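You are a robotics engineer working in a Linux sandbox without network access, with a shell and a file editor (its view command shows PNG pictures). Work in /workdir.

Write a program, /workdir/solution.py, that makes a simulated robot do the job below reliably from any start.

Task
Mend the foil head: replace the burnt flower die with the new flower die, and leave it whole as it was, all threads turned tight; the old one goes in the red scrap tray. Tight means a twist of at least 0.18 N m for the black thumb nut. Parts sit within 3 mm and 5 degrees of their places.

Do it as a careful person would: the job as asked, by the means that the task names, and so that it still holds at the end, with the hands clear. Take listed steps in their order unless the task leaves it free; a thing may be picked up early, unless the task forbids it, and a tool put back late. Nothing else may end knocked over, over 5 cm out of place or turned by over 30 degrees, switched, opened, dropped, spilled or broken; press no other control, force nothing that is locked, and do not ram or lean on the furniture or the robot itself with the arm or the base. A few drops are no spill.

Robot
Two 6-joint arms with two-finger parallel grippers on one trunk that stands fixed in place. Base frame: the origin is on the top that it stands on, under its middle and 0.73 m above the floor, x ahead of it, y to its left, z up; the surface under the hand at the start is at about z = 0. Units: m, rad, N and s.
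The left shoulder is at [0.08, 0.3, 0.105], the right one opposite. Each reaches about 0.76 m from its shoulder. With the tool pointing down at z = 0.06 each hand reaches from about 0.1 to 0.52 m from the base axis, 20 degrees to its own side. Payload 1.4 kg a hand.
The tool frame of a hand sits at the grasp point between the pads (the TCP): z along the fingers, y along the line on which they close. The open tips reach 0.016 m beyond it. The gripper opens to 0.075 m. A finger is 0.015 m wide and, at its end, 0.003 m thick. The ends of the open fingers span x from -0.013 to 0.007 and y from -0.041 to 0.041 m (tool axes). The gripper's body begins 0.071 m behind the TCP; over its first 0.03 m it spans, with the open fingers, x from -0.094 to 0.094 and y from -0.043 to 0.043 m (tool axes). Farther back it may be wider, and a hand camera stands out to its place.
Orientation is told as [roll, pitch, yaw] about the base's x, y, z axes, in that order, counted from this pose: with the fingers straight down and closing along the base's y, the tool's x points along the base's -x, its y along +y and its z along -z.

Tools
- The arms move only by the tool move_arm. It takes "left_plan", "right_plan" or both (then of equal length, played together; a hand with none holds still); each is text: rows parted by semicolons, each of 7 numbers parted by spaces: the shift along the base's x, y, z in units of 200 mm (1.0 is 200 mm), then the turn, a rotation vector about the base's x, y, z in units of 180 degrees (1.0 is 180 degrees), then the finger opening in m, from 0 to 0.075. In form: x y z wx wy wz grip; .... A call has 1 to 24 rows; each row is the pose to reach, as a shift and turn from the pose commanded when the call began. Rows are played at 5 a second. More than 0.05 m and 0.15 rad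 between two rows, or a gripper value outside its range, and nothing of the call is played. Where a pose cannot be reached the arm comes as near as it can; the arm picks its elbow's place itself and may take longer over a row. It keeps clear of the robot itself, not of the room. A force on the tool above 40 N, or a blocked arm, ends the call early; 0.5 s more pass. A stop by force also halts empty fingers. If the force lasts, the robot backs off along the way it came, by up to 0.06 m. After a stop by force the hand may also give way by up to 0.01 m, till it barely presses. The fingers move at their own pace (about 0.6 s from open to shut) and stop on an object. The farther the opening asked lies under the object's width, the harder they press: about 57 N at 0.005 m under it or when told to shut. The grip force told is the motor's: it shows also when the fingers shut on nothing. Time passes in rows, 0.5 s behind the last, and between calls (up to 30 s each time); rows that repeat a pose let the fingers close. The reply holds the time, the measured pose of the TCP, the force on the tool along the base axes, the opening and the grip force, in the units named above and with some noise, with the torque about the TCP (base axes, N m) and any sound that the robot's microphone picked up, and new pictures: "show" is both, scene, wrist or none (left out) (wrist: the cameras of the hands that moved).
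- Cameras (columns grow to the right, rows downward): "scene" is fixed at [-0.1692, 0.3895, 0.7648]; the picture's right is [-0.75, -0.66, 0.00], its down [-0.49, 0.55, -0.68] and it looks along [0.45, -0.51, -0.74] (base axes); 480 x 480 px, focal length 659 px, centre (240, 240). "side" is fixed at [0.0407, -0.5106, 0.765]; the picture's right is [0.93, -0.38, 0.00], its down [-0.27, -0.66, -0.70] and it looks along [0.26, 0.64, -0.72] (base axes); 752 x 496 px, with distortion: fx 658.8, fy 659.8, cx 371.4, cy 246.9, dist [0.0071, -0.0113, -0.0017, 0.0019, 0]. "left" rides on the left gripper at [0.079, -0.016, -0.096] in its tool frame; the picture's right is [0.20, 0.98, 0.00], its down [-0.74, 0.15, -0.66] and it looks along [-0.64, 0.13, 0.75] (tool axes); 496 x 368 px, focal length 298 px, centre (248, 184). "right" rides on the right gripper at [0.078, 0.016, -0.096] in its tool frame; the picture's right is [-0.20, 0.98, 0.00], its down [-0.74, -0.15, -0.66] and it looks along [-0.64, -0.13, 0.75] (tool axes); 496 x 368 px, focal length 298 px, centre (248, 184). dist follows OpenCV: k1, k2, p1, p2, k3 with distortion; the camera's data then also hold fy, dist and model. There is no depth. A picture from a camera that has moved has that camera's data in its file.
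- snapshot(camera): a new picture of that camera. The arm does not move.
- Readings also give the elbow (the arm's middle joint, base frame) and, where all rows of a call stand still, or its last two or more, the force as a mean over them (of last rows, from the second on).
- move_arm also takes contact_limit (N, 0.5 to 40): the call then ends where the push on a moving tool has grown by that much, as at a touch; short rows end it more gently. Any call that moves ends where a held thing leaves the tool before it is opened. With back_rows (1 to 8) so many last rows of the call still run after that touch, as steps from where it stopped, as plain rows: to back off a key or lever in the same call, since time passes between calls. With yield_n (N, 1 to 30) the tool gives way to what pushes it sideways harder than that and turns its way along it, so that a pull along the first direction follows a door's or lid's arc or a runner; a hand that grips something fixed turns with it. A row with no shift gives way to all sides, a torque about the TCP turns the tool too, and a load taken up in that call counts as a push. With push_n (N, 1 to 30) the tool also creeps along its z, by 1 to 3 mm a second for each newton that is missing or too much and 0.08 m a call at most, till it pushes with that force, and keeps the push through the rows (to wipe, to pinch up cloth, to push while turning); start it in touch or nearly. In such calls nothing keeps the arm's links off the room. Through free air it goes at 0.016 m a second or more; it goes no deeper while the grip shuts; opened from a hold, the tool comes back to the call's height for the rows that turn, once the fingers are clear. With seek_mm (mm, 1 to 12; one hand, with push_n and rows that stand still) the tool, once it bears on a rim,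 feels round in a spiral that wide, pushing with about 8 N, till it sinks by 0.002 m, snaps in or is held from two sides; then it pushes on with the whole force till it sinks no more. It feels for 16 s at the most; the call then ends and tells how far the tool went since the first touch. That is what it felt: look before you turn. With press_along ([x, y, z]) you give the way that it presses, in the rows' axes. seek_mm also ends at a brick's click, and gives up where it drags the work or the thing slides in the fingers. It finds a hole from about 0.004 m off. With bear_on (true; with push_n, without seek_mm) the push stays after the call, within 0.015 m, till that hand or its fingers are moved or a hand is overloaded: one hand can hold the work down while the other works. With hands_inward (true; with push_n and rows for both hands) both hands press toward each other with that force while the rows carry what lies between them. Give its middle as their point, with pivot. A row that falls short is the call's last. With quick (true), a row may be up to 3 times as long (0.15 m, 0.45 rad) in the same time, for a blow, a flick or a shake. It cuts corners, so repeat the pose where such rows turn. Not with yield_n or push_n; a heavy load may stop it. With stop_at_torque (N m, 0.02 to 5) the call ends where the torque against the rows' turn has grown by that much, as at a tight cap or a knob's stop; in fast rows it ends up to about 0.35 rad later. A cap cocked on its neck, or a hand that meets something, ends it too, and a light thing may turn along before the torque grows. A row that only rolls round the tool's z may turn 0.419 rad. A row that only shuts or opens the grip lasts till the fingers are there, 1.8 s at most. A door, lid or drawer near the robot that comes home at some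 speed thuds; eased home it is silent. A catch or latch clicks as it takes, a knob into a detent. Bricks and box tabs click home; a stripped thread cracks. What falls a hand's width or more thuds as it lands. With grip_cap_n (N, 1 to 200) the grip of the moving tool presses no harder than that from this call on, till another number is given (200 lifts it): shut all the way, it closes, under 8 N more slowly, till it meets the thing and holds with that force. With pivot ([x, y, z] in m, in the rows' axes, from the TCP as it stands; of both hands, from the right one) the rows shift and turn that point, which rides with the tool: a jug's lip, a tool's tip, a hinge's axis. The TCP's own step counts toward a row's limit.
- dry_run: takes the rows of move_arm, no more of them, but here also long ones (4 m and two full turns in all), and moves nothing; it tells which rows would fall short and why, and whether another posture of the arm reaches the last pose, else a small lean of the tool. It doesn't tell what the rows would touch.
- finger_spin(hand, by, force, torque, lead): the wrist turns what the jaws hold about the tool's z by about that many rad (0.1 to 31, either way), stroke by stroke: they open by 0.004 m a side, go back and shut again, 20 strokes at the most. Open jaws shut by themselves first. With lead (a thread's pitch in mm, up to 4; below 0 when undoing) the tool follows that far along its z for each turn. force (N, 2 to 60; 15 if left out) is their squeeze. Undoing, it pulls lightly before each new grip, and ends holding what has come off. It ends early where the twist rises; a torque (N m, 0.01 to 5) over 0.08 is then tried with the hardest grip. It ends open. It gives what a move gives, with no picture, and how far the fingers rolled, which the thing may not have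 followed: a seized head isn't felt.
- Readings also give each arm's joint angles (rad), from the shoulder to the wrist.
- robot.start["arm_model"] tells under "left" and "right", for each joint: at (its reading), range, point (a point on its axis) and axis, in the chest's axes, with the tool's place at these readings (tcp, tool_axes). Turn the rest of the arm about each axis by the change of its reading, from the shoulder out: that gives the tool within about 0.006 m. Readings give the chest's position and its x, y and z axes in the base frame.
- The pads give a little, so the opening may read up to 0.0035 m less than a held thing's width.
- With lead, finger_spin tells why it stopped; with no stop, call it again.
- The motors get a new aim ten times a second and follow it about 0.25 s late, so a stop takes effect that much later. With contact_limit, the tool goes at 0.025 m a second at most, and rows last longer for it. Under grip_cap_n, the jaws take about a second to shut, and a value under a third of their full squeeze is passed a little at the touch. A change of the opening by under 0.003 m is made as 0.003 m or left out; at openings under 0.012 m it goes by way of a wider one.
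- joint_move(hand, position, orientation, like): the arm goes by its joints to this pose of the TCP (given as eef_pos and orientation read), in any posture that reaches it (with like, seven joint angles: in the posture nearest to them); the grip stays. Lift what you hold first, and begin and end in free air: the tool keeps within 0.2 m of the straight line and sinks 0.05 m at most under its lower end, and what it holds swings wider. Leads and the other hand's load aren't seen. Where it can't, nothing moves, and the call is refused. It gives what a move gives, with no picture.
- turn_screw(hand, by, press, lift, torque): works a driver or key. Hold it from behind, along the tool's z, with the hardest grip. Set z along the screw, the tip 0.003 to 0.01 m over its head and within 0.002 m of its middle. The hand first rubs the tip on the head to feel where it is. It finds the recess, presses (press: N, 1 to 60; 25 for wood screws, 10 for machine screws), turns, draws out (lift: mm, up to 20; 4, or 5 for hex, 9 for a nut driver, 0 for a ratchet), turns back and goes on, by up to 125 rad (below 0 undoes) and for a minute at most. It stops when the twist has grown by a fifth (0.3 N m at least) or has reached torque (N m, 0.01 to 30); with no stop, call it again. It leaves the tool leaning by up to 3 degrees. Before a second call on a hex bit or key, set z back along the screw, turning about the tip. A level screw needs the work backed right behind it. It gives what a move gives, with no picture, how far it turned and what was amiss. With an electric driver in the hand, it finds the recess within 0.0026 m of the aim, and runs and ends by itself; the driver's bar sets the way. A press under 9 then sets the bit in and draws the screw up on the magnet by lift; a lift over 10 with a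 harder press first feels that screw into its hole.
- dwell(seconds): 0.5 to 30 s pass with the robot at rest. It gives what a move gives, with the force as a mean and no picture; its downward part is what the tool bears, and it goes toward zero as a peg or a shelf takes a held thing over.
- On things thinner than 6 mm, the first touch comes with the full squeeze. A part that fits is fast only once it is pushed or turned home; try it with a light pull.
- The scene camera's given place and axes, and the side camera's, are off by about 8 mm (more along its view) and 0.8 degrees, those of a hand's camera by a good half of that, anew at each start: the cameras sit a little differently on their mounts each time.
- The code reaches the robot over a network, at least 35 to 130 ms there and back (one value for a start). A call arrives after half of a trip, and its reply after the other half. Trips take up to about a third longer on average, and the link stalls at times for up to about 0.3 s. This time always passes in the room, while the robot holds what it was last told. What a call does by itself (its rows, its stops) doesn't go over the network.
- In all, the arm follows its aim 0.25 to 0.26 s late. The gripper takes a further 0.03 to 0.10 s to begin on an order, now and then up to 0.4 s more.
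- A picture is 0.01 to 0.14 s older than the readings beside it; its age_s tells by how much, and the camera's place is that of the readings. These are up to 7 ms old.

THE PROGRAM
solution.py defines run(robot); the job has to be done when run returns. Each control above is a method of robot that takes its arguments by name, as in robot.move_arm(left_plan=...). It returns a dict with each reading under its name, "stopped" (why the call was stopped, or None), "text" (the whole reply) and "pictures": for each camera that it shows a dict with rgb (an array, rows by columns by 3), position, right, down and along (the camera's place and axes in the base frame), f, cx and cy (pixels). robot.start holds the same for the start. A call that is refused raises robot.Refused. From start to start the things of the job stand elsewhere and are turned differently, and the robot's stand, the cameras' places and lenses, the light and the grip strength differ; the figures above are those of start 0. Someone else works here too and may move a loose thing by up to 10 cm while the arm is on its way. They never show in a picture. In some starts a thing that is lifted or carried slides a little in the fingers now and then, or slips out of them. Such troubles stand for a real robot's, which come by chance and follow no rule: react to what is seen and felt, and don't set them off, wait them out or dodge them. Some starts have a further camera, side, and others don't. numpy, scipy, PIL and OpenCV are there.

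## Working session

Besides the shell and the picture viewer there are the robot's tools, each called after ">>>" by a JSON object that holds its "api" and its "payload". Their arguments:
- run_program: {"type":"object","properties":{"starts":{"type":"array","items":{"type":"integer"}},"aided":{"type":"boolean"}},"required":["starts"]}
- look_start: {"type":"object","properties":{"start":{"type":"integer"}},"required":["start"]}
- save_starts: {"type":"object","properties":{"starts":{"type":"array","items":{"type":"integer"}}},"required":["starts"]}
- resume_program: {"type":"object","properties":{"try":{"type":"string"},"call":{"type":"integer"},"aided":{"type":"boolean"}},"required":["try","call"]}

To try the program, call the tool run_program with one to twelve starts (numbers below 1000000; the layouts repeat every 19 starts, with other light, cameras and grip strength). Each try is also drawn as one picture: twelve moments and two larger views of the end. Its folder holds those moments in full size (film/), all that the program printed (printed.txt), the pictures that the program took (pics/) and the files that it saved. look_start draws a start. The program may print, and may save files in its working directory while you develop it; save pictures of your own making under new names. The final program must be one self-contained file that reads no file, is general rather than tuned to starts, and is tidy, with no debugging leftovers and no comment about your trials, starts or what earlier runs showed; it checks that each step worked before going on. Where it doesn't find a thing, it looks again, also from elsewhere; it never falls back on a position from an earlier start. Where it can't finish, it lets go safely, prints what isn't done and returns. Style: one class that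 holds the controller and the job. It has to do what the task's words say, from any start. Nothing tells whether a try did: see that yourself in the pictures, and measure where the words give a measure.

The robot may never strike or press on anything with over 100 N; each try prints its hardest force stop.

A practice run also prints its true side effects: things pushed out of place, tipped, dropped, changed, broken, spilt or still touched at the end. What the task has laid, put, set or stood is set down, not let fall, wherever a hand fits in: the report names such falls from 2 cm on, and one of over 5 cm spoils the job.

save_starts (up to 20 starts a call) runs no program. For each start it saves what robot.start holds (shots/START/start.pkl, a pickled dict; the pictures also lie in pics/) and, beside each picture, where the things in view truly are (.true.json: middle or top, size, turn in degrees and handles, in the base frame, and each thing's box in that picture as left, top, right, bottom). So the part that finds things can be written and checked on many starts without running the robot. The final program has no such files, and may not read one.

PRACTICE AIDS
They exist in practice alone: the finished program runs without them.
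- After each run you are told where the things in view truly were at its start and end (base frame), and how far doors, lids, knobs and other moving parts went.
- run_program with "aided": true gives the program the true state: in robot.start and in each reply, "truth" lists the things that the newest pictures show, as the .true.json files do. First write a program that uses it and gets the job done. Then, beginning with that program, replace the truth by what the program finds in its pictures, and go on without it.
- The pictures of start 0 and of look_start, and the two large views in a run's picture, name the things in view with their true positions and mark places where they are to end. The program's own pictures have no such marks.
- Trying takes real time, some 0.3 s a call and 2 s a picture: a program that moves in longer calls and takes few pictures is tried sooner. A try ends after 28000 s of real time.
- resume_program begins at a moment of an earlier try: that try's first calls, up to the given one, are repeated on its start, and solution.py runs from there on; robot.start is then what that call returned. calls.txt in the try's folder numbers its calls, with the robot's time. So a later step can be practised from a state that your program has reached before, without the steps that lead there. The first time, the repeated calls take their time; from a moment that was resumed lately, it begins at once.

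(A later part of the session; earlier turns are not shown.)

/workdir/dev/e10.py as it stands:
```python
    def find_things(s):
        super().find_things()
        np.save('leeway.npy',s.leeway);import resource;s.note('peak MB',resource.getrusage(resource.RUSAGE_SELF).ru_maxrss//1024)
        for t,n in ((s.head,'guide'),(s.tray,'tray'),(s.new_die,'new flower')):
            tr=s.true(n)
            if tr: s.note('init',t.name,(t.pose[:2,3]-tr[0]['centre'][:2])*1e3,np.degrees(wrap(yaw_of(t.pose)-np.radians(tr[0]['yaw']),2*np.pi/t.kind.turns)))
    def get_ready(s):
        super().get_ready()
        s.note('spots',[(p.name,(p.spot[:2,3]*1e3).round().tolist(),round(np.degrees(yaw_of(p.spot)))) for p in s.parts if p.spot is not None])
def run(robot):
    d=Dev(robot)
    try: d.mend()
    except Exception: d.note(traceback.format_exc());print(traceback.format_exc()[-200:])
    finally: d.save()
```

View /workdir/runs/048_start170/film.png

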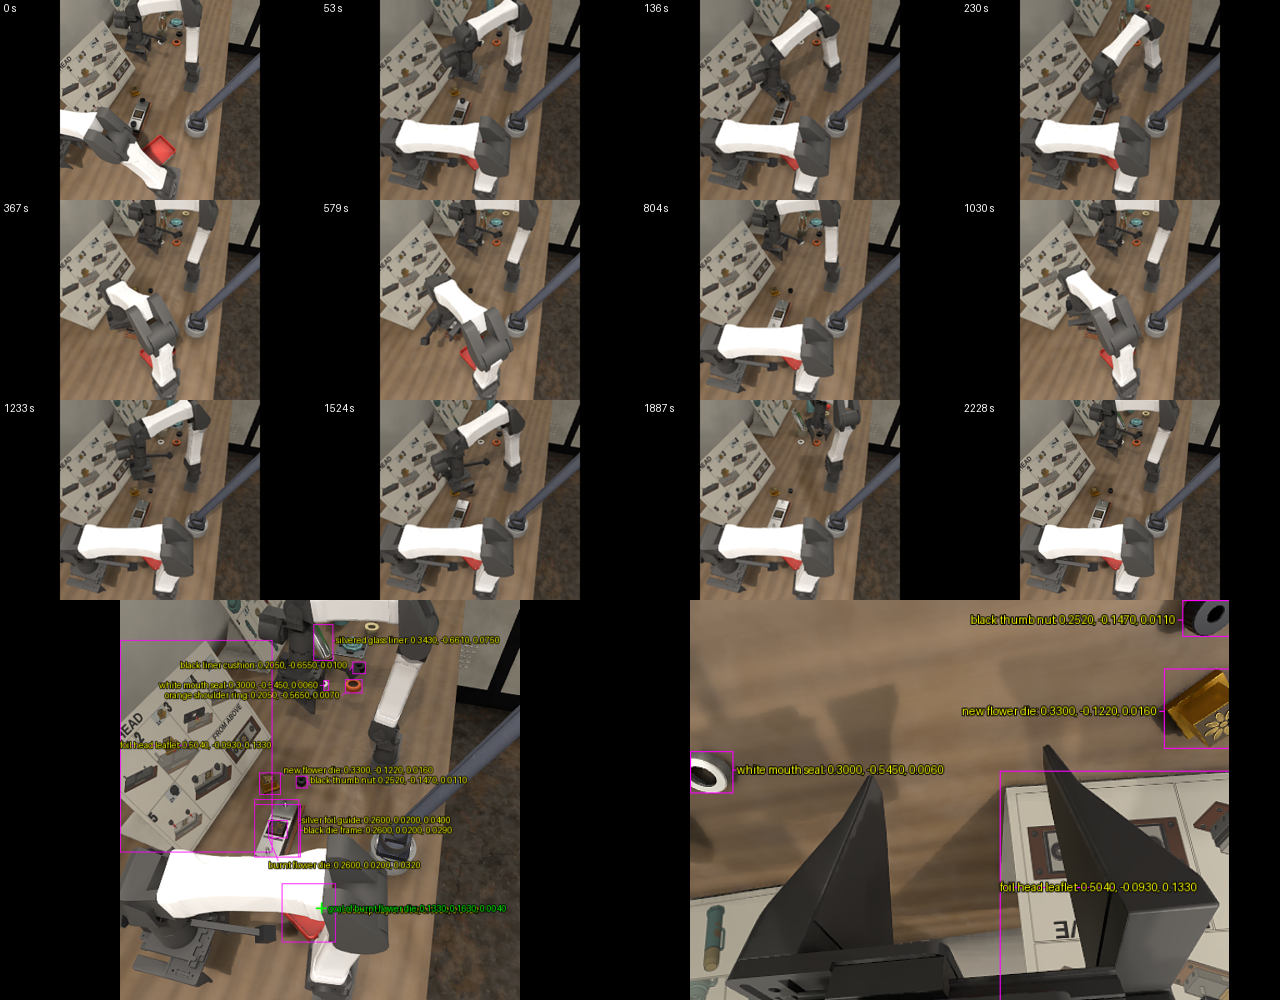

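```bash
cd /workdir && ls -la src dev | head -120 && cat mk.sh && sed -n 1,420p solution.py
```

```text
dev:
total 852
drwxr-xr-x  2 agent agent   4096 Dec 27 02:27 .
drwxr-xr-x 11 agent agent   4096 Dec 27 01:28 ..
-rw-r--r--  1 agent agent    281 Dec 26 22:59 again.py
-rw-r--r--  1 agent agent   2110 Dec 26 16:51 base.py
-rw-r--r--  1 agent agent   2099 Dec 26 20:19 case.py
-rw-r--r--  1 agent agent    798 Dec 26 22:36 case2.py
-rw-r--r--  1 agent agent   1206 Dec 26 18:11 col.py
-rw-r--r--  1 agent agent    751 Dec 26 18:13 col2.py
-rw-r--r--  1 agent agent   7261 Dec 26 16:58 ctl.py
-rw-r--r--  1 agent agent   1348 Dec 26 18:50 det.py
-rw-r--r--  1 agent agent   1174 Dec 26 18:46 diecol.py
-rw-r--r--  1 agent agent    948 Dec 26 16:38 e1.py
-rw-r--r--  1 agent agent    805 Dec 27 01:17 e10.py
-rw-r--r--  1 agent agent   1736 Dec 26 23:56 e11.py
-rw-r--r--  1 agent agent    461 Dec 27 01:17 e12.py
-rw-r--r--  1 agent agent    981 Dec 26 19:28 e13.py
-rw-r--r--  1 agent agent   3625 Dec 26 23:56 e14.py
-rw-r--r--  1 agent agent    988 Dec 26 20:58 e15.py
-rw-r--r--  1 agent agent  12963 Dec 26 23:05 e16.py
-rw-r--r--  1 agent agent    701 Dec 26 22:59 e16base.py
-rw-r--r--  1 agent agent   1432 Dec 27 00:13 e17.py
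-rw-r--r--  1 agent agent   2074 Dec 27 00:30 e18.py
-rw-r--r--  1 agent agent  67451 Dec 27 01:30 e19.py
-rw-r--r--  1 agent agent   1587 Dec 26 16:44 e2.py
-rw-r--r--  1 agent agent  68143 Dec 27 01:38 e20.py
-rw-r--r--  1 agent agent    752 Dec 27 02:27 e21.py
-rw-r--r--  1 agent agent   1362 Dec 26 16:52 e3.py
-rw-r--r--  1 agent agent   1707 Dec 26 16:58 e4.py
-rw-r--r--  1 agent agent   2277 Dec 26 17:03 e5.py
-rw-r--r--  1 agent agent   3898 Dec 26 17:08 e6.py
-rw-r--r--  1 agent agent   1694 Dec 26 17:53 e7.py
-rw-r--r--  1 agent agent   1237 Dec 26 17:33 e8.py
-rw-r--r--  1 agent agent   1543 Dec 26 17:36 e9.py
-rwxr-xr-x  1 agent agent    265 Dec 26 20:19 ev.sh
-rw-r--r--  1 agent agent    533 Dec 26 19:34 final.py
-rw-r--r--  1 agent agent  81947 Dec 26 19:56 final_v1.py
-rw-r--r--  1 agent agent  93191 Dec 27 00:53 final_v2.py
-rw-r--r--  1 agent agent  94428 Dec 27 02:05 final_v3.py
-rw-r--r--  1 agent agent   6643 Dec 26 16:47 finger.pkl
-rw-r--r--  1 agent agent   4359 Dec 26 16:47 fitfinger.py
-rw-r--r--  1 agent agent 195059 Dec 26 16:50 headfits.pkl
-rw-r--r--  1 agent agent   2223 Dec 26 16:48 headfits.py
-rw-r--r--  1 agent agent   3291 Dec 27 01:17 hooks.py
-rw-r--r--  1 agent agent   1402 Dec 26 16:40 kin.py
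-rw-r--r--  1 agent agent   1847 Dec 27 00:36 leaf.py
-rw-r--r--  1 agent agent    779 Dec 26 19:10 lee.py
-rw-r--r--  1 agent agent   1926 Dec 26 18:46 lib.py
-rwxr-xr-x  1 agent agent    181 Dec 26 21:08 loop.sh
-rw-r--r--  1 agent agent   1909 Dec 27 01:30 mkstate.py
-rw-r--r--  1 agent agent    383 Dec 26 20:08 mm.py
-rw-r--r--  1 agent agent   1344 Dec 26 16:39 mont.py
-rw-r--r--  1 agent agent   1371 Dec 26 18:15 nutfit.py
-rw-r--r--  1 agent agent    324 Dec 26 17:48 ov.py
-rw-r--r--  1 agent agent    242 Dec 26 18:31 p.py
-rw-r--r--  1 agent agent   1257 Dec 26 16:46 plot.py
-rw-r--r--  1 agent agent    801 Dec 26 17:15 replay.py
-rw-r--r--  1 agent agent   1145 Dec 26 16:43 shapes.py
-rw-r--r--  1 agent agent   2425 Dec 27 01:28 spots.py
-rw-r--r--  1 agent agent   1170 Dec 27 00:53 unused.py
-rw-r--r--  1 agent agent   8813 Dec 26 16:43 vis.py
-rw-r--r--  1 agent agent    894 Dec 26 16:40 zoom.py

src:
total 120
drwxr-xr-x  2 agent agent  4096 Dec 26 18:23 .
drwxr-xr-x 11 agent agent  4096 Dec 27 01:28 ..
-rw-r--r--  1 agent agent  6078 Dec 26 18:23 a_geom.py
-rw-r--r--  1 agent agent  6709 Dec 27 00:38 b_models.py
-rw-r--r--  1 agent agent 14286 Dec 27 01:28 c_vision.py
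-rw-r--r--  1 agent agent  3012 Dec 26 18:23 d_kin.py
-rw-r--r--  1 agent agent 17181 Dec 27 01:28 e_job.py
-rw-r--r--  1 agent agent 17536 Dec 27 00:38 f_see.py
-rw-r--r--  1 agent agent 26999 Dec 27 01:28 g_hand.py
-rw-r--r--  1 agent agent  5141 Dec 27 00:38 h_main.py
#!/bin/bash
cd /workdir && cat src/[a-h]_*.py dev/hooks.py dev/e10.py $( [ -n "$1" ] && echo dev/$1.py ) > solution.py && python3 -c "import ast;ast.parse(open('solution.py').read())"; python3 -m pyflakes solution.py 2>/dev/null | head
"""Mend the foil head: swap the burnt flower die for the new one and build the head up again."""
import itertools
import re
from types import SimpleNamespace as Record

import cv2
import numpy as np
from numpy.linalg import inv, norm
from scipy.linalg import block_diag
from scipy.ndimage import distance_transform_edt
from scipy.spatial.transform import Rotation

MM = 1e-3
UP = np.array([0.0, 0.0, 1.0])
FINGERS_DOWN = np.diag([-1.0, 1.0, -1.0])
SIDE = {"left": 1, "right": -1}


# ---------------------------------------------------------------- poses (4 x 4 matrices)

def frame(axes=np.eye(3), place=(0, 0, 0)):
    pose = np.eye(4)
    pose[:3, :3], pose[:3, 3] = axes, place
    return pose


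def turn(vector):
    return cv2.Rodrigues(np.asarray(vector, float))[0]


def flat(place, yaw=0.0):
    return frame(turn(UP * yaw), place)


def pointing_down(place, yaw=0.0):
    return frame(turn(UP * yaw) @ FINGERS_DOWN, place)


def apply(pose, points):
    return np.asarray(points) @ pose[:3, :3].T + pose[:3, 3]


def nudge(pose, step):
    """Shift a pose and turn it about its own origin, both along the base axes."""
    return frame(turn(step[3:]) @ pose[:3, :3], pose[:3, 3] + step[:3])


def raised(pose, by):
    return frame(pose[:3, :3], pose[:3, 3] + UP * by)


def at_height(pose, z):
    return raised(pose, z - pose[2, 3])


def offset(to, start):
    """The step with which nudge takes start to to."""
    return np.concatenate([to[:3, 3] - start[:3, 3], cv2.Rodrigues(to[:3, :3] @ start[:3, :3].T)[0].ravel()])


def spun(pose, angle):
    """The pose turned about the vertical through its origin."""
    return nudge(pose, np.array([0, 0, 0, 0, 0, angle]))


def yaw_of(pose):
    return np.arctan2(-pose[0, 1], pose[1, 1])


def tilt_of(pose):
    return np.arccos(np.clip(pose[2, 2], -1, 1))


def wrap(angle, period=2 * np.pi):
    return (angle + period / 2) % period - period / 2


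def apart(a, b):
    """The level distance between two poses."""
    return norm(a[:2, 3] - b[:2, 3])


def spread(across, height, tilt, yaw):
    """Standard deviations of a pose, given in mm and degrees."""
    return np.r_[np.array([across, across, height]) * MM, np.radians([tilt, tilt, yaw])]


# ---------------------------------------------------------------- edge models (sizes in mm)

def shape(points=(), tangents=(), boxes=(), drums=()):
    """Points on a thing's edges with their directions, and the boxes and upright drums that hide them."""
    return Record(points=np.reshape(points, (-1, 3)), tangents=np.reshape(tangents, (-1, 3)),
                  boxes=np.reshape(boxes, (-1, 2, 3)), drums=np.reshape(drums, (-1, 5)))


def join(*shapes):
    return shape(*(np.concatenate(field) for field in zip(*(vars(s).values() for s in shapes))))


def moved(model, x, y, z):
    by = np.array([x, y, z]) * MM
    return shape(model.points + by, model.tangents, model.boxes + by, model.drums + (by[0], by[1], 0, by[2], by[2]))


def line(a, b, pitch=2.0):
    a, b = np.array(a, float), np.array(b, float)
    count = max(1, int(norm(b - a) / pitch))
    return shape((a + np.outer((np.arange(count) + 0.5) / count, b - a)) * MM, [(b - a) / norm(b - a)] * count)


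def rectangle(x, y, z, pitch=2.0):
    corners = [(x, y, z), (-x, y, z), (-x, -y, z), (x, -y, z)]
    return join(*(line(corners[i - 1], corners[i], pitch) for i in range(4)))


def ring(radius, z, pitch=2.0):
    angle = np.linspace(0, 2 * np.pi, max(12, int(2 * np.pi * radius / pitch)), endpoint=False)
    cos, sin = np.cos(angle), np.sin(angle)
    return shape(np.c_[radius * cos, radius * sin, z + 0 * cos] * MM, np.c_[-sin, cos, 0 * cos])


def block(x, y, foot, top, window=0, pitch=2.0):
    edges = [rectangle(x, y, foot, pitch), rectangle(x, y, top, pitch)]
    if top - foot > 7:
        edges += [line((a, b, foot + 1), (a, b, top - 1), pitch) for a in (x, -x) for b in (y, -y)]
    pieces = [(-x, -y, x, y)]
    if window:
        edges += [rectangle(window, window, top, pitch), rectangle(window, window, foot, pitch)]
        pieces = [(-x, -y, -window, y), (window, -y, x, y), (-x, -y, x, -window), (-x, window, x, y)]
    boxes = [[(a + 0.15, b + 0.15, foot + 0.05), (c - 0.15, d - 0.15, top - 0.15)] for a, b, c, d in pieces]
    return join(shape(boxes=np.array(boxes) * MM), *edges)


def drum(radius, foot, top):
    return join(shape(drums=np.array([0, 0, radius, foot, top]) * MM), ring(radius, foot))


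def hidden(model, eye, points):
    """Which points the model's body hides from the eye (all in the model's frame)."""
    sight = eye - points
    sight = np.where(abs(sight) < 1e-9, 1e-9, sight)
    out = np.zeros(len(points), bool)
    for low, high in model.boxes:
        a, b = (low - points) / sight, (high - points) / sight
        out |= np.maximum(np.minimum(a, b).max(1), 0) < np.minimum(np.maximum(a, b).min(1), 1)
    for x, y, radius, foot, top in model.drums:
        a, b = (foot + 0.05 * MM - points[:, 2]) / sight[:, 2], (top - 0.2 * MM - points[:, 2]) / sight[:, 2]
        enter, leave = np.maximum(np.minimum(a, b), 0), np.minimum(np.maximum(a, b), 1)
        start, way = points[:, :2] - (x, y), sight[:, :2]
        nearest = np.clip(-(start * way).sum(1) / (way ** 2).sum(1), enter, leave)
        out |= (enter < leave) & (norm(start + nearest[:, None] * way, axis=1) < radius - 0.2 * MM)
    return out


def outline(model, eye):
    """The edge points and drum contours that the eye can see."""
    points, tangents = [model.points], [model.tangents]
    for x, y, radius, foot, top in model.drums:
        way = eye[:2] - (x, y)
        if norm(way) > 2 * radius:
            z = np.arange(foot + MM, top, 1.5 * MM)
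            for angle in np.arctan2(way[1], way[0]) + np.array([1, -1]) * np.arccos(radius / norm(way)):
                points.append(np.c_[0 * z + x + radius * np.cos(angle), 0 * z + y + radius * np.sin(angle), z])
                tangents.append(np.tile(UP, (len(z), 1)))
    points, tangents = np.vstack(points), np.vstack(tangents)
    seen = ~hidden(model, eye, points)
    return points[seen], tangents[seen]


def pair(model, x):
    return join(moved(model, x, 0, 0), moved(model, -x, 0, 0))


def flower(z):
    """The die's relief: eight petals round a dot."""
    angle = np.linspace(0, 2 * np.pi, 12, endpoint=False)
    points = np.c_[8.7 + 4.9 * np.cos(angle), 2.4 * np.sin(angle), z + 0 * angle]
    tangents = np.c_[-4.9 * np.sin(angle), 2.4 * np.cos(angle), 0 * angle]
    turns = [turn(UP * i * np.pi / 4).T for i in range(8)]
    return join(*(shape(points @ axes * MM, tangents / norm(tangents, axis=1, keepdims=True) @ axes) for axes in turns))


def basin(x, y, top):
    """A tray with thin walls; its round corners are left out."""
    edges = [line(a, b, 3) for inset, z in ((0, 0), (0, top), (3.3, 4)) for side in (1, -1)
             for a, b in (((9 - x, side * (y - inset), z), (x - 9, side * (y - inset), z)),
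                          ((side * (x - inset), 9 - y, z), (side * (x - inset), y - 9, z)))]
    x, y, top = x - 0.2, y - 0.2, top - 0.2
    walls = [[(-x, -y, 0.1), (x, y, 3.8)], [(-x, -y, 1), (x, 3 - y, top)], [(-x, y - 3, 1), (x, y, top)],
             [(-x, -y, 1), (3 - x, y, top)], [(x - 3, -y, 1), (x, y, top)]]
    return join(shape(boxes=np.array(walls) * MM), *edges)


def grid(*coordinates):
    return np.array(list(itertools.product(*coordinates))) * MM


def kind(model, half, height, turns=2, falls=(), tipping=1.0, **sizes):
    """A thing's model, size, turns of symmetry, the tilts at which it can lie, and points over its foot and top.

    A part is held by its width at its waist, with the TCP at the height grip, and its weight makes the arm sag."""
    hull = grid(*(np.linspace(-size, size, int(size / 9) + 2) for size in half), (0, height))
    return Record(model=model, half=np.array(half) * MM, height=height * MM, turns=turns, falls=falls, tipping=tipping,
                  hull=hull, **{name: size * MM for name, size in sizes.items()})


STUD_X, STUD_TOP, THREAD_START, PITCH, POCKET_TOP = 64, 60.5 * MM, 52 * MM, 1.25 * MM, 24 * MM
BASE = kind(join(block(105, 36, -0.4, 4.2, pitch=3), block(84, 28, 5, 24, window=22.6, pitch=3),
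                 shape(boxes=np.array([(-23, -23, 4), (23, 23, 15.8)]) * MM),
                 pair(join(drum(4, 24, 60), ring(4, 60)), STUD_X),
                 pair(moved(ring(4, 5), 0, 26.5, 0), 96), pair(moved(ring(4, 5), 0, -26.5, 0), 96)), (84, 30), 55)
FRAME = kind(join(block(82, 29, 0, 10, window=17.6, pitch=3), pair(ring(5.6, 10), STUD_X)),
             (82, 29), 10, waist=5, grip=18, width=58, window=17.6, sag=4)
RIDGES = pair(pair(line((0, -22, 11), (0, 22, 11), 3), 2), 29)
GUIDE = kind(join(block(78, 26, 0, 10, window=21.1, pitch=3), pair(ring(5.6, 10), STUD_X), RIDGES),
             (78, 26), 12, waist=5, grip=19, width=52, window=21.1, sag=4)
NUT = kind(join(drum(12.85, 10, 21), drum(7.5, 0, 6.2), ring(7.5, 6.2), ring(4.3, 0), ring(12.85, 21, 3), ring(12, 22, 1.5),
                ring(4.6, 22)),
           (12, 12), 22, turns=12, falls=(1.0, 1.57, 3.14), tipping=0.42, waist=16, grip=24.5, width=25, sag=0.5)
DIE = kind(join(block(21, 21, 0, 8), block(16, 16, 8, 31.3), flower(31.8)),
           (21, 21), 32, turns=4, falls=(1.78, 3.14), tipping=0.8, waist=20, grip=30, width=32, sag=5.5)
TRAY = kind(basin(60, 50, 30), (60, 50), 30)
BODY = np.vstack([grid(np.linspace(-94, 94, 9), np.linspace(-43, 43, 5), [-71]),
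                  grid((60, 85, 110), (-40, 0, 40), (-85, -108, -130))])
WRIST, MOTOR = frame(place=(-0.045, 0, -0.166)), grid((-30, 40, 75, 110), (-35, 0, 35), (-35, 35))


def fingers(gap, eye):
    """The contour of the two fingers in the tool frame, as the hand's camera sees it."""
    edges = []
    for side in (1, -1):
        tip, far_tip, back, bend, knee, far_root = np.array(
            [(5.7, -0.19, 16.06), (-6.53, -0.26, 15), (6.27, 2.61, 16.93), (6.4, 7.57, -10.94),
             (6.38, 24.62, -51.89), (-63.03, 2.87, -48.52)]) * (1, side, 1) + (0, side * gap / MM / 2, 0)
        pieces = [(back, bend, 0.02, 0.88, 2), (bend, knee, 0.1, 0.87, 2), (tip, back, 0.15, 0.85, 0.6)]
        if eye[1] * side < gap / 2 - 0.004:
            pieces += [(far_tip, far_root, 0.02, 0.76, 3), (tip, far_tip, 0.1, 0.9, 1.8)]
        edges += [line(a + (b - a) * start, a + (b - a) * end, pitch) for a, b, start, end, pitch in pieces]
    return join(*edges)


def gripper_hulls(gap):
    """Convex pieces, in the tool frame, that cover the gripper in its own camera's picture."""
    end = [(7.5, -1, 17.5), (-8, -1, 16.5), (7.5, 3.8, 18), (-8, 3.8, 16.5)]
    bend = [(7.5, -1, -10), (-32, -1, -10), (7.5, 8.5, -10), (-32, 8.5, -10)]
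    root = [(9, 0, -70), (-82, 0, -68), (8, 26, -50), (-50, 26, -50), (8, 26, -70)]
    body = [(x, y, z) for x, z in ((9, -57), (20, -72), (-70, -62)) for y in (90, -90)]
    return [(np.array(piece) * MM + (0, gap / 2, 0)) * (1, side, 1)
            for piece in (end + bend, bend + root) for side in (1, -1)] + [np.array(body) * MM]


def gripper_points(gap):
    """Points all over the gripper, in the tool frame."""
    return np.vstack([(hull[:, None] + hull)[np.triu_indices(len(hull))] / 2 for hull in gripper_hulls(gap)] + [BODY])


def tipped(sort, pose, ground):
    """How a part comes to rest when it is let down from a level pose: it tips till its middle can sink no lower."""
    x, y = np.meshgrid(*(np.linspace(0.5 * MM - size, size - 0.5 * MM, int(size / 0.0025) + 2) for size in sort.half))
    sole = np.c_[x.ravel(), y.ravel(), np.full(x.size, MM)]
    sole = sole[(heights(sort, np.eye(4), sole, 0) > 0) & (norm(abs(sole[:, :2]) - (STUD_X * MM, 0), axis=1) > 5.6 * MM)]
    slopes = np.reshape(np.mgrid[-9:10, -9:10].T, (-1, 2)) / 9
    slopes = slopes * (0.3 + abs(slopes)) * (min(0.7, 0.032 / sort.half[0]), 0.7)
    needed = (ground(apply(pose, sole)) - slopes @ sole[:, :2].T).max(1)
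    along, across = np.arctan(slopes[needed.argmin()])
    return at_height(pose @ frame(turn((across, -along, 0))), needed.min())


def heights(sort, pose, points, margin):
    """The height of a thing under these points, grown sideways by margin."""
    if tilt_of(pose) > 0.15:
        hull = apply(pose, sort.hull)
        near = norm(points[..., None, :2] - hull[:, :2], axis=-1) < margin + 0.012
        return (near * hull[:, 2]).max(-1)
    local = apply(inv(flat(pose[:3, 3], yaw_of(pose))), points)[..., :2]
    height = np.zeros(points.shape[:-1])
    for low, high in sort.model.boxes:
        inside = ((local > low[:2] - margin) & (local < high[:2] + margin)).all(-1)
        height = np.maximum(height, (pose[2, 3] + high[2]) * inside)
    for x, y, radius, _, top in sort.model.drums:
        height = np.maximum(height, (pose[2, 3] + top) * (norm(local - (x, y), axis=-1) < radius + margin))
    return height


# ---------------------------------------------------------------- pictures

DIRECTIONS = np.arange(12) * np.pi / 12


def camera_pose(picture):
    axes = np.array([picture["right"], picture["down"], picture["along"]], float).T
    return frame(Rotation.from_matrix(axes).as_matrix(), picture["position"])


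def make_view(picture, pose):
    """A picture without distortion, its colour gradients and the pose that its camera is taken to have."""
    rgb = np.ascontiguousarray(picture["rgb"][..., :3])
    focal = np.array([picture["f"], picture.get("fy", picture["f"])], float)
    centre = np.array([picture["cx"], picture["cy"]]) - 0.5
    if picture.get("dist") is not None:
        lens = np.array([[focal[0], 0, centre[0]], [0, focal[1], centre[1]], [0, 0, 1]])
        rgb = cv2.undistort(rgb, lens, np.array(picture["dist"], float))
    tone = cv2.GaussianBlur(np.sqrt(rgb.astype(np.float32) + 6), (0, 0), 0.6)
    return Record(rgb=rgb, pose=pose, focal=focal, centre=centre, size=np.array(rgb.shape[1::-1]),
                  du=cv2.Scharr(tone, -1, 1, 0) / 32, dv=cv2.Scharr(tone, -1, 0, 1) / 32,
                  open=np.ones(rgb.shape[:2], np.uint8), maps=None, colours=None, hand=None, held=[])


def project(view, points):
    local = (np.asarray(points) - view.pose[:3, 3]) @ view.pose[:3, :3]
    return local[..., :2] / np.maximum(local[..., 2:], 0.01) * view.focal + view.centre


def ray(view, pixels):
    slope = (np.asarray(pixels, float) - view.centre) / view.focal
    return np.concatenate([slope, np.ones(slope.shape[:-1] + (1,))], -1) @ view.pose[:3, :3].T


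def on_level(view, pixels, z):
    way = ray(view, pixels)
    return view.pose[:3, 3] + way * (z - view.pose[2, 3]) / np.minimum(way[..., 2:], -1e-3)


def cover(view, points):
    """Leave the hull of these points out of all later measuring."""
    hull = cv2.convexHull(np.clip(project(view, points), -5000, 5000).round().astype(np.int32))
    cv2.fillConvexPoly(view.open, hull, 0)
    cv2.polylines(view.open, [hull], True, 0, 3)


def in_sight(view, pixels):
    index = np.clip(pixels, 0, view.size - 1).round().astype(int)
    return (pixels > 2).all(-1) & (pixels < view.size - 3).all(-1) & (view.open[index[..., 1], index[..., 0]] > 0)


def visible_edges(view, model, pose, others=(), whole=False):
    """The model's edge points in the base frame, their pixels and their normals in the picture."""
    points, tangents = outline(model, apply(inv(pose), view.pose[:3, 3]))
    points, tangents = apply(pose, points), tangents @ pose[:3, :3].T
    pixels = project(view, points)
    keep = in_sight(view, pixels) | whole
    for other, place in others:
        keep &= ~hidden(other, apply(inv(place), view.pose[:3, 3]), apply(inv(place), points))
    along = project(view, points + tangents * 1e-4) - pixels
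    along /= norm(along, axis=1, keepdims=True) + 1e-12
    return points[keep], pixels[keep], (along[:, ::-1] * (1, -1))[keep]


def explain(view, model, pose, others):
    """Leave the edges of a known thing out of all later measuring."""
    _, pixels, normals = visible_edges(view, model, pose, others)
    along = 3 * normals[:, ::-1] * (1, -1)
    cv2.polylines(view.open, np.stack([pixels - along, pixels + along], 1).round().astype(np.int32), False, 0, 2)


def firmness(contrast):
    contrast = np.maximum(contrast, 0)
    return contrast ** 2 / (contrast ** 2 + 0.35 ** 2)


def crossings(view, pixels, normals, reach):
    """Where picture edges cross each normal (in pixels from its point), and how firm they are."""
    steps = np.arange(-reach, reach + 0.01, 0.5)
    du = dv = 0
    for aside in (-1.2, 0, 1.2):
        spots = (pixels + aside * normals[:, ::-1] * (1, -1))[:, None] + normals[:, None] * steps[:, None]
        du = du + cv2.remap(view.du, spots.astype(np.float32), None, cv2.INTER_LINEAR) / 3
        dv = dv + cv2.remap(view.dv, spots.astype(np.float32), None, cv2.INTER_LINEAR) / 3
    nu, nv = normals[:, None, :1], normals[:, None, 1:]
    across = norm(du * nu + dv * nv, axis=-1)
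    contrast = (across - norm(du * nv - dv * nu, axis=-1))[:, 1:-1]
    before, here, after = across[:, :-2], across[:, 1:-1], across[:, 2:]
    peak = (here > before) & (here >= after)
    places = steps[1:-1] + peak * 0.25 * (before - after) / np.minimum(before - 2 * here + after, -1e-6)
    return places, peak * firmness(contrast) * (1 + 0.1 * np.clip(contrast, 0, 3))


def fit(view, model, pose, doubt, others=(), widths=(4, 2.5, 1.5, 1, 0.8), expected=None):
    """Pull a model onto the picture's edges.

    The match is the share of its edge points that found one, and least is that share in the worst direction."""
    expected = pose if expected is None else expected
    stiffness = np.diag(doubt ** -2.0)
    for width in widths:
        points, pixels, normals = visible_edges(view, model, pose, others)
        if len(points) < 12:
            return Record(pose=pose, match=0.0, least=0.0, count=0, information=np.zeros((6, 6)))
        places, firm = crossings(view, pixels, normals, np.ceil(2.5 * width) + 1)
        local = apply(inv(pose), points)
        for _ in range(3):
            points = apply(pose, local)
            now = project(view, points)
            miss = places - ((now - pixels) * normals).sum(1)[:, None]
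            votes = firm * np.exp(-0.5 * (miss / width) ** 2)
            total = votes.sum(1)
            weight = total / (total + 0.4) / (2 * max(width, 1) ** 2)
            slope = np.stack([((project(view, points + 1e-5 * axis) - now) * normals).sum(1) / 1e-5
                              for axis in np.eye(3)], 1)
            slope = np.hstack([slope, np.cross(points - pose[:3, 3], slope)])
            information = slope.T @ (slope * weight[:, None])
            pull = 1.3 * slope.T @ (weight * (votes * miss).sum(1) / (total + 1e-9))
            pose = nudge(pose, np.linalg.solve(information + stiffness, pull - stiffness @ offset(pose, expected)))
    hits, facing = np.minimum(votes.max(1), 1), (normals @ [np.cos(DIRECTIONS), np.sin(DIRECTIONS)]) ** 4
    return Record(pose=pose, match=hits.mean(), least=np.min(hits @ facing / (facing.sum(0) + 1e-9)),
                  count=len(points), information=information)


def edge_maps(view):
    """For twelve directions, how much more of an edge each pixel is than its surroundings."""
    if view.maps is None:
        maps = []
        for angle in DIRECTIONS:
            cos, sin = np.float32(np.cos(angle)), np.float32(np.sin(angle))
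            across, along = norm(view.du * cos + view.dv * sin, axis=-1), norm(view.du * sin - view.dv * cos, axis=-1)
            edge = cv2.GaussianBlur(firmness(across - 1.5 * along), (0, 0), 1.2)
            maps.append(np.rint(127 * (edge - 0.7 * cv2.blur(edge, (15, 15))) * view.open).astype(np.int8))
        view.maps = np.pad(np.array(maps), ((0, 0), (1, 1), (1, 1)))
    return view.maps
```

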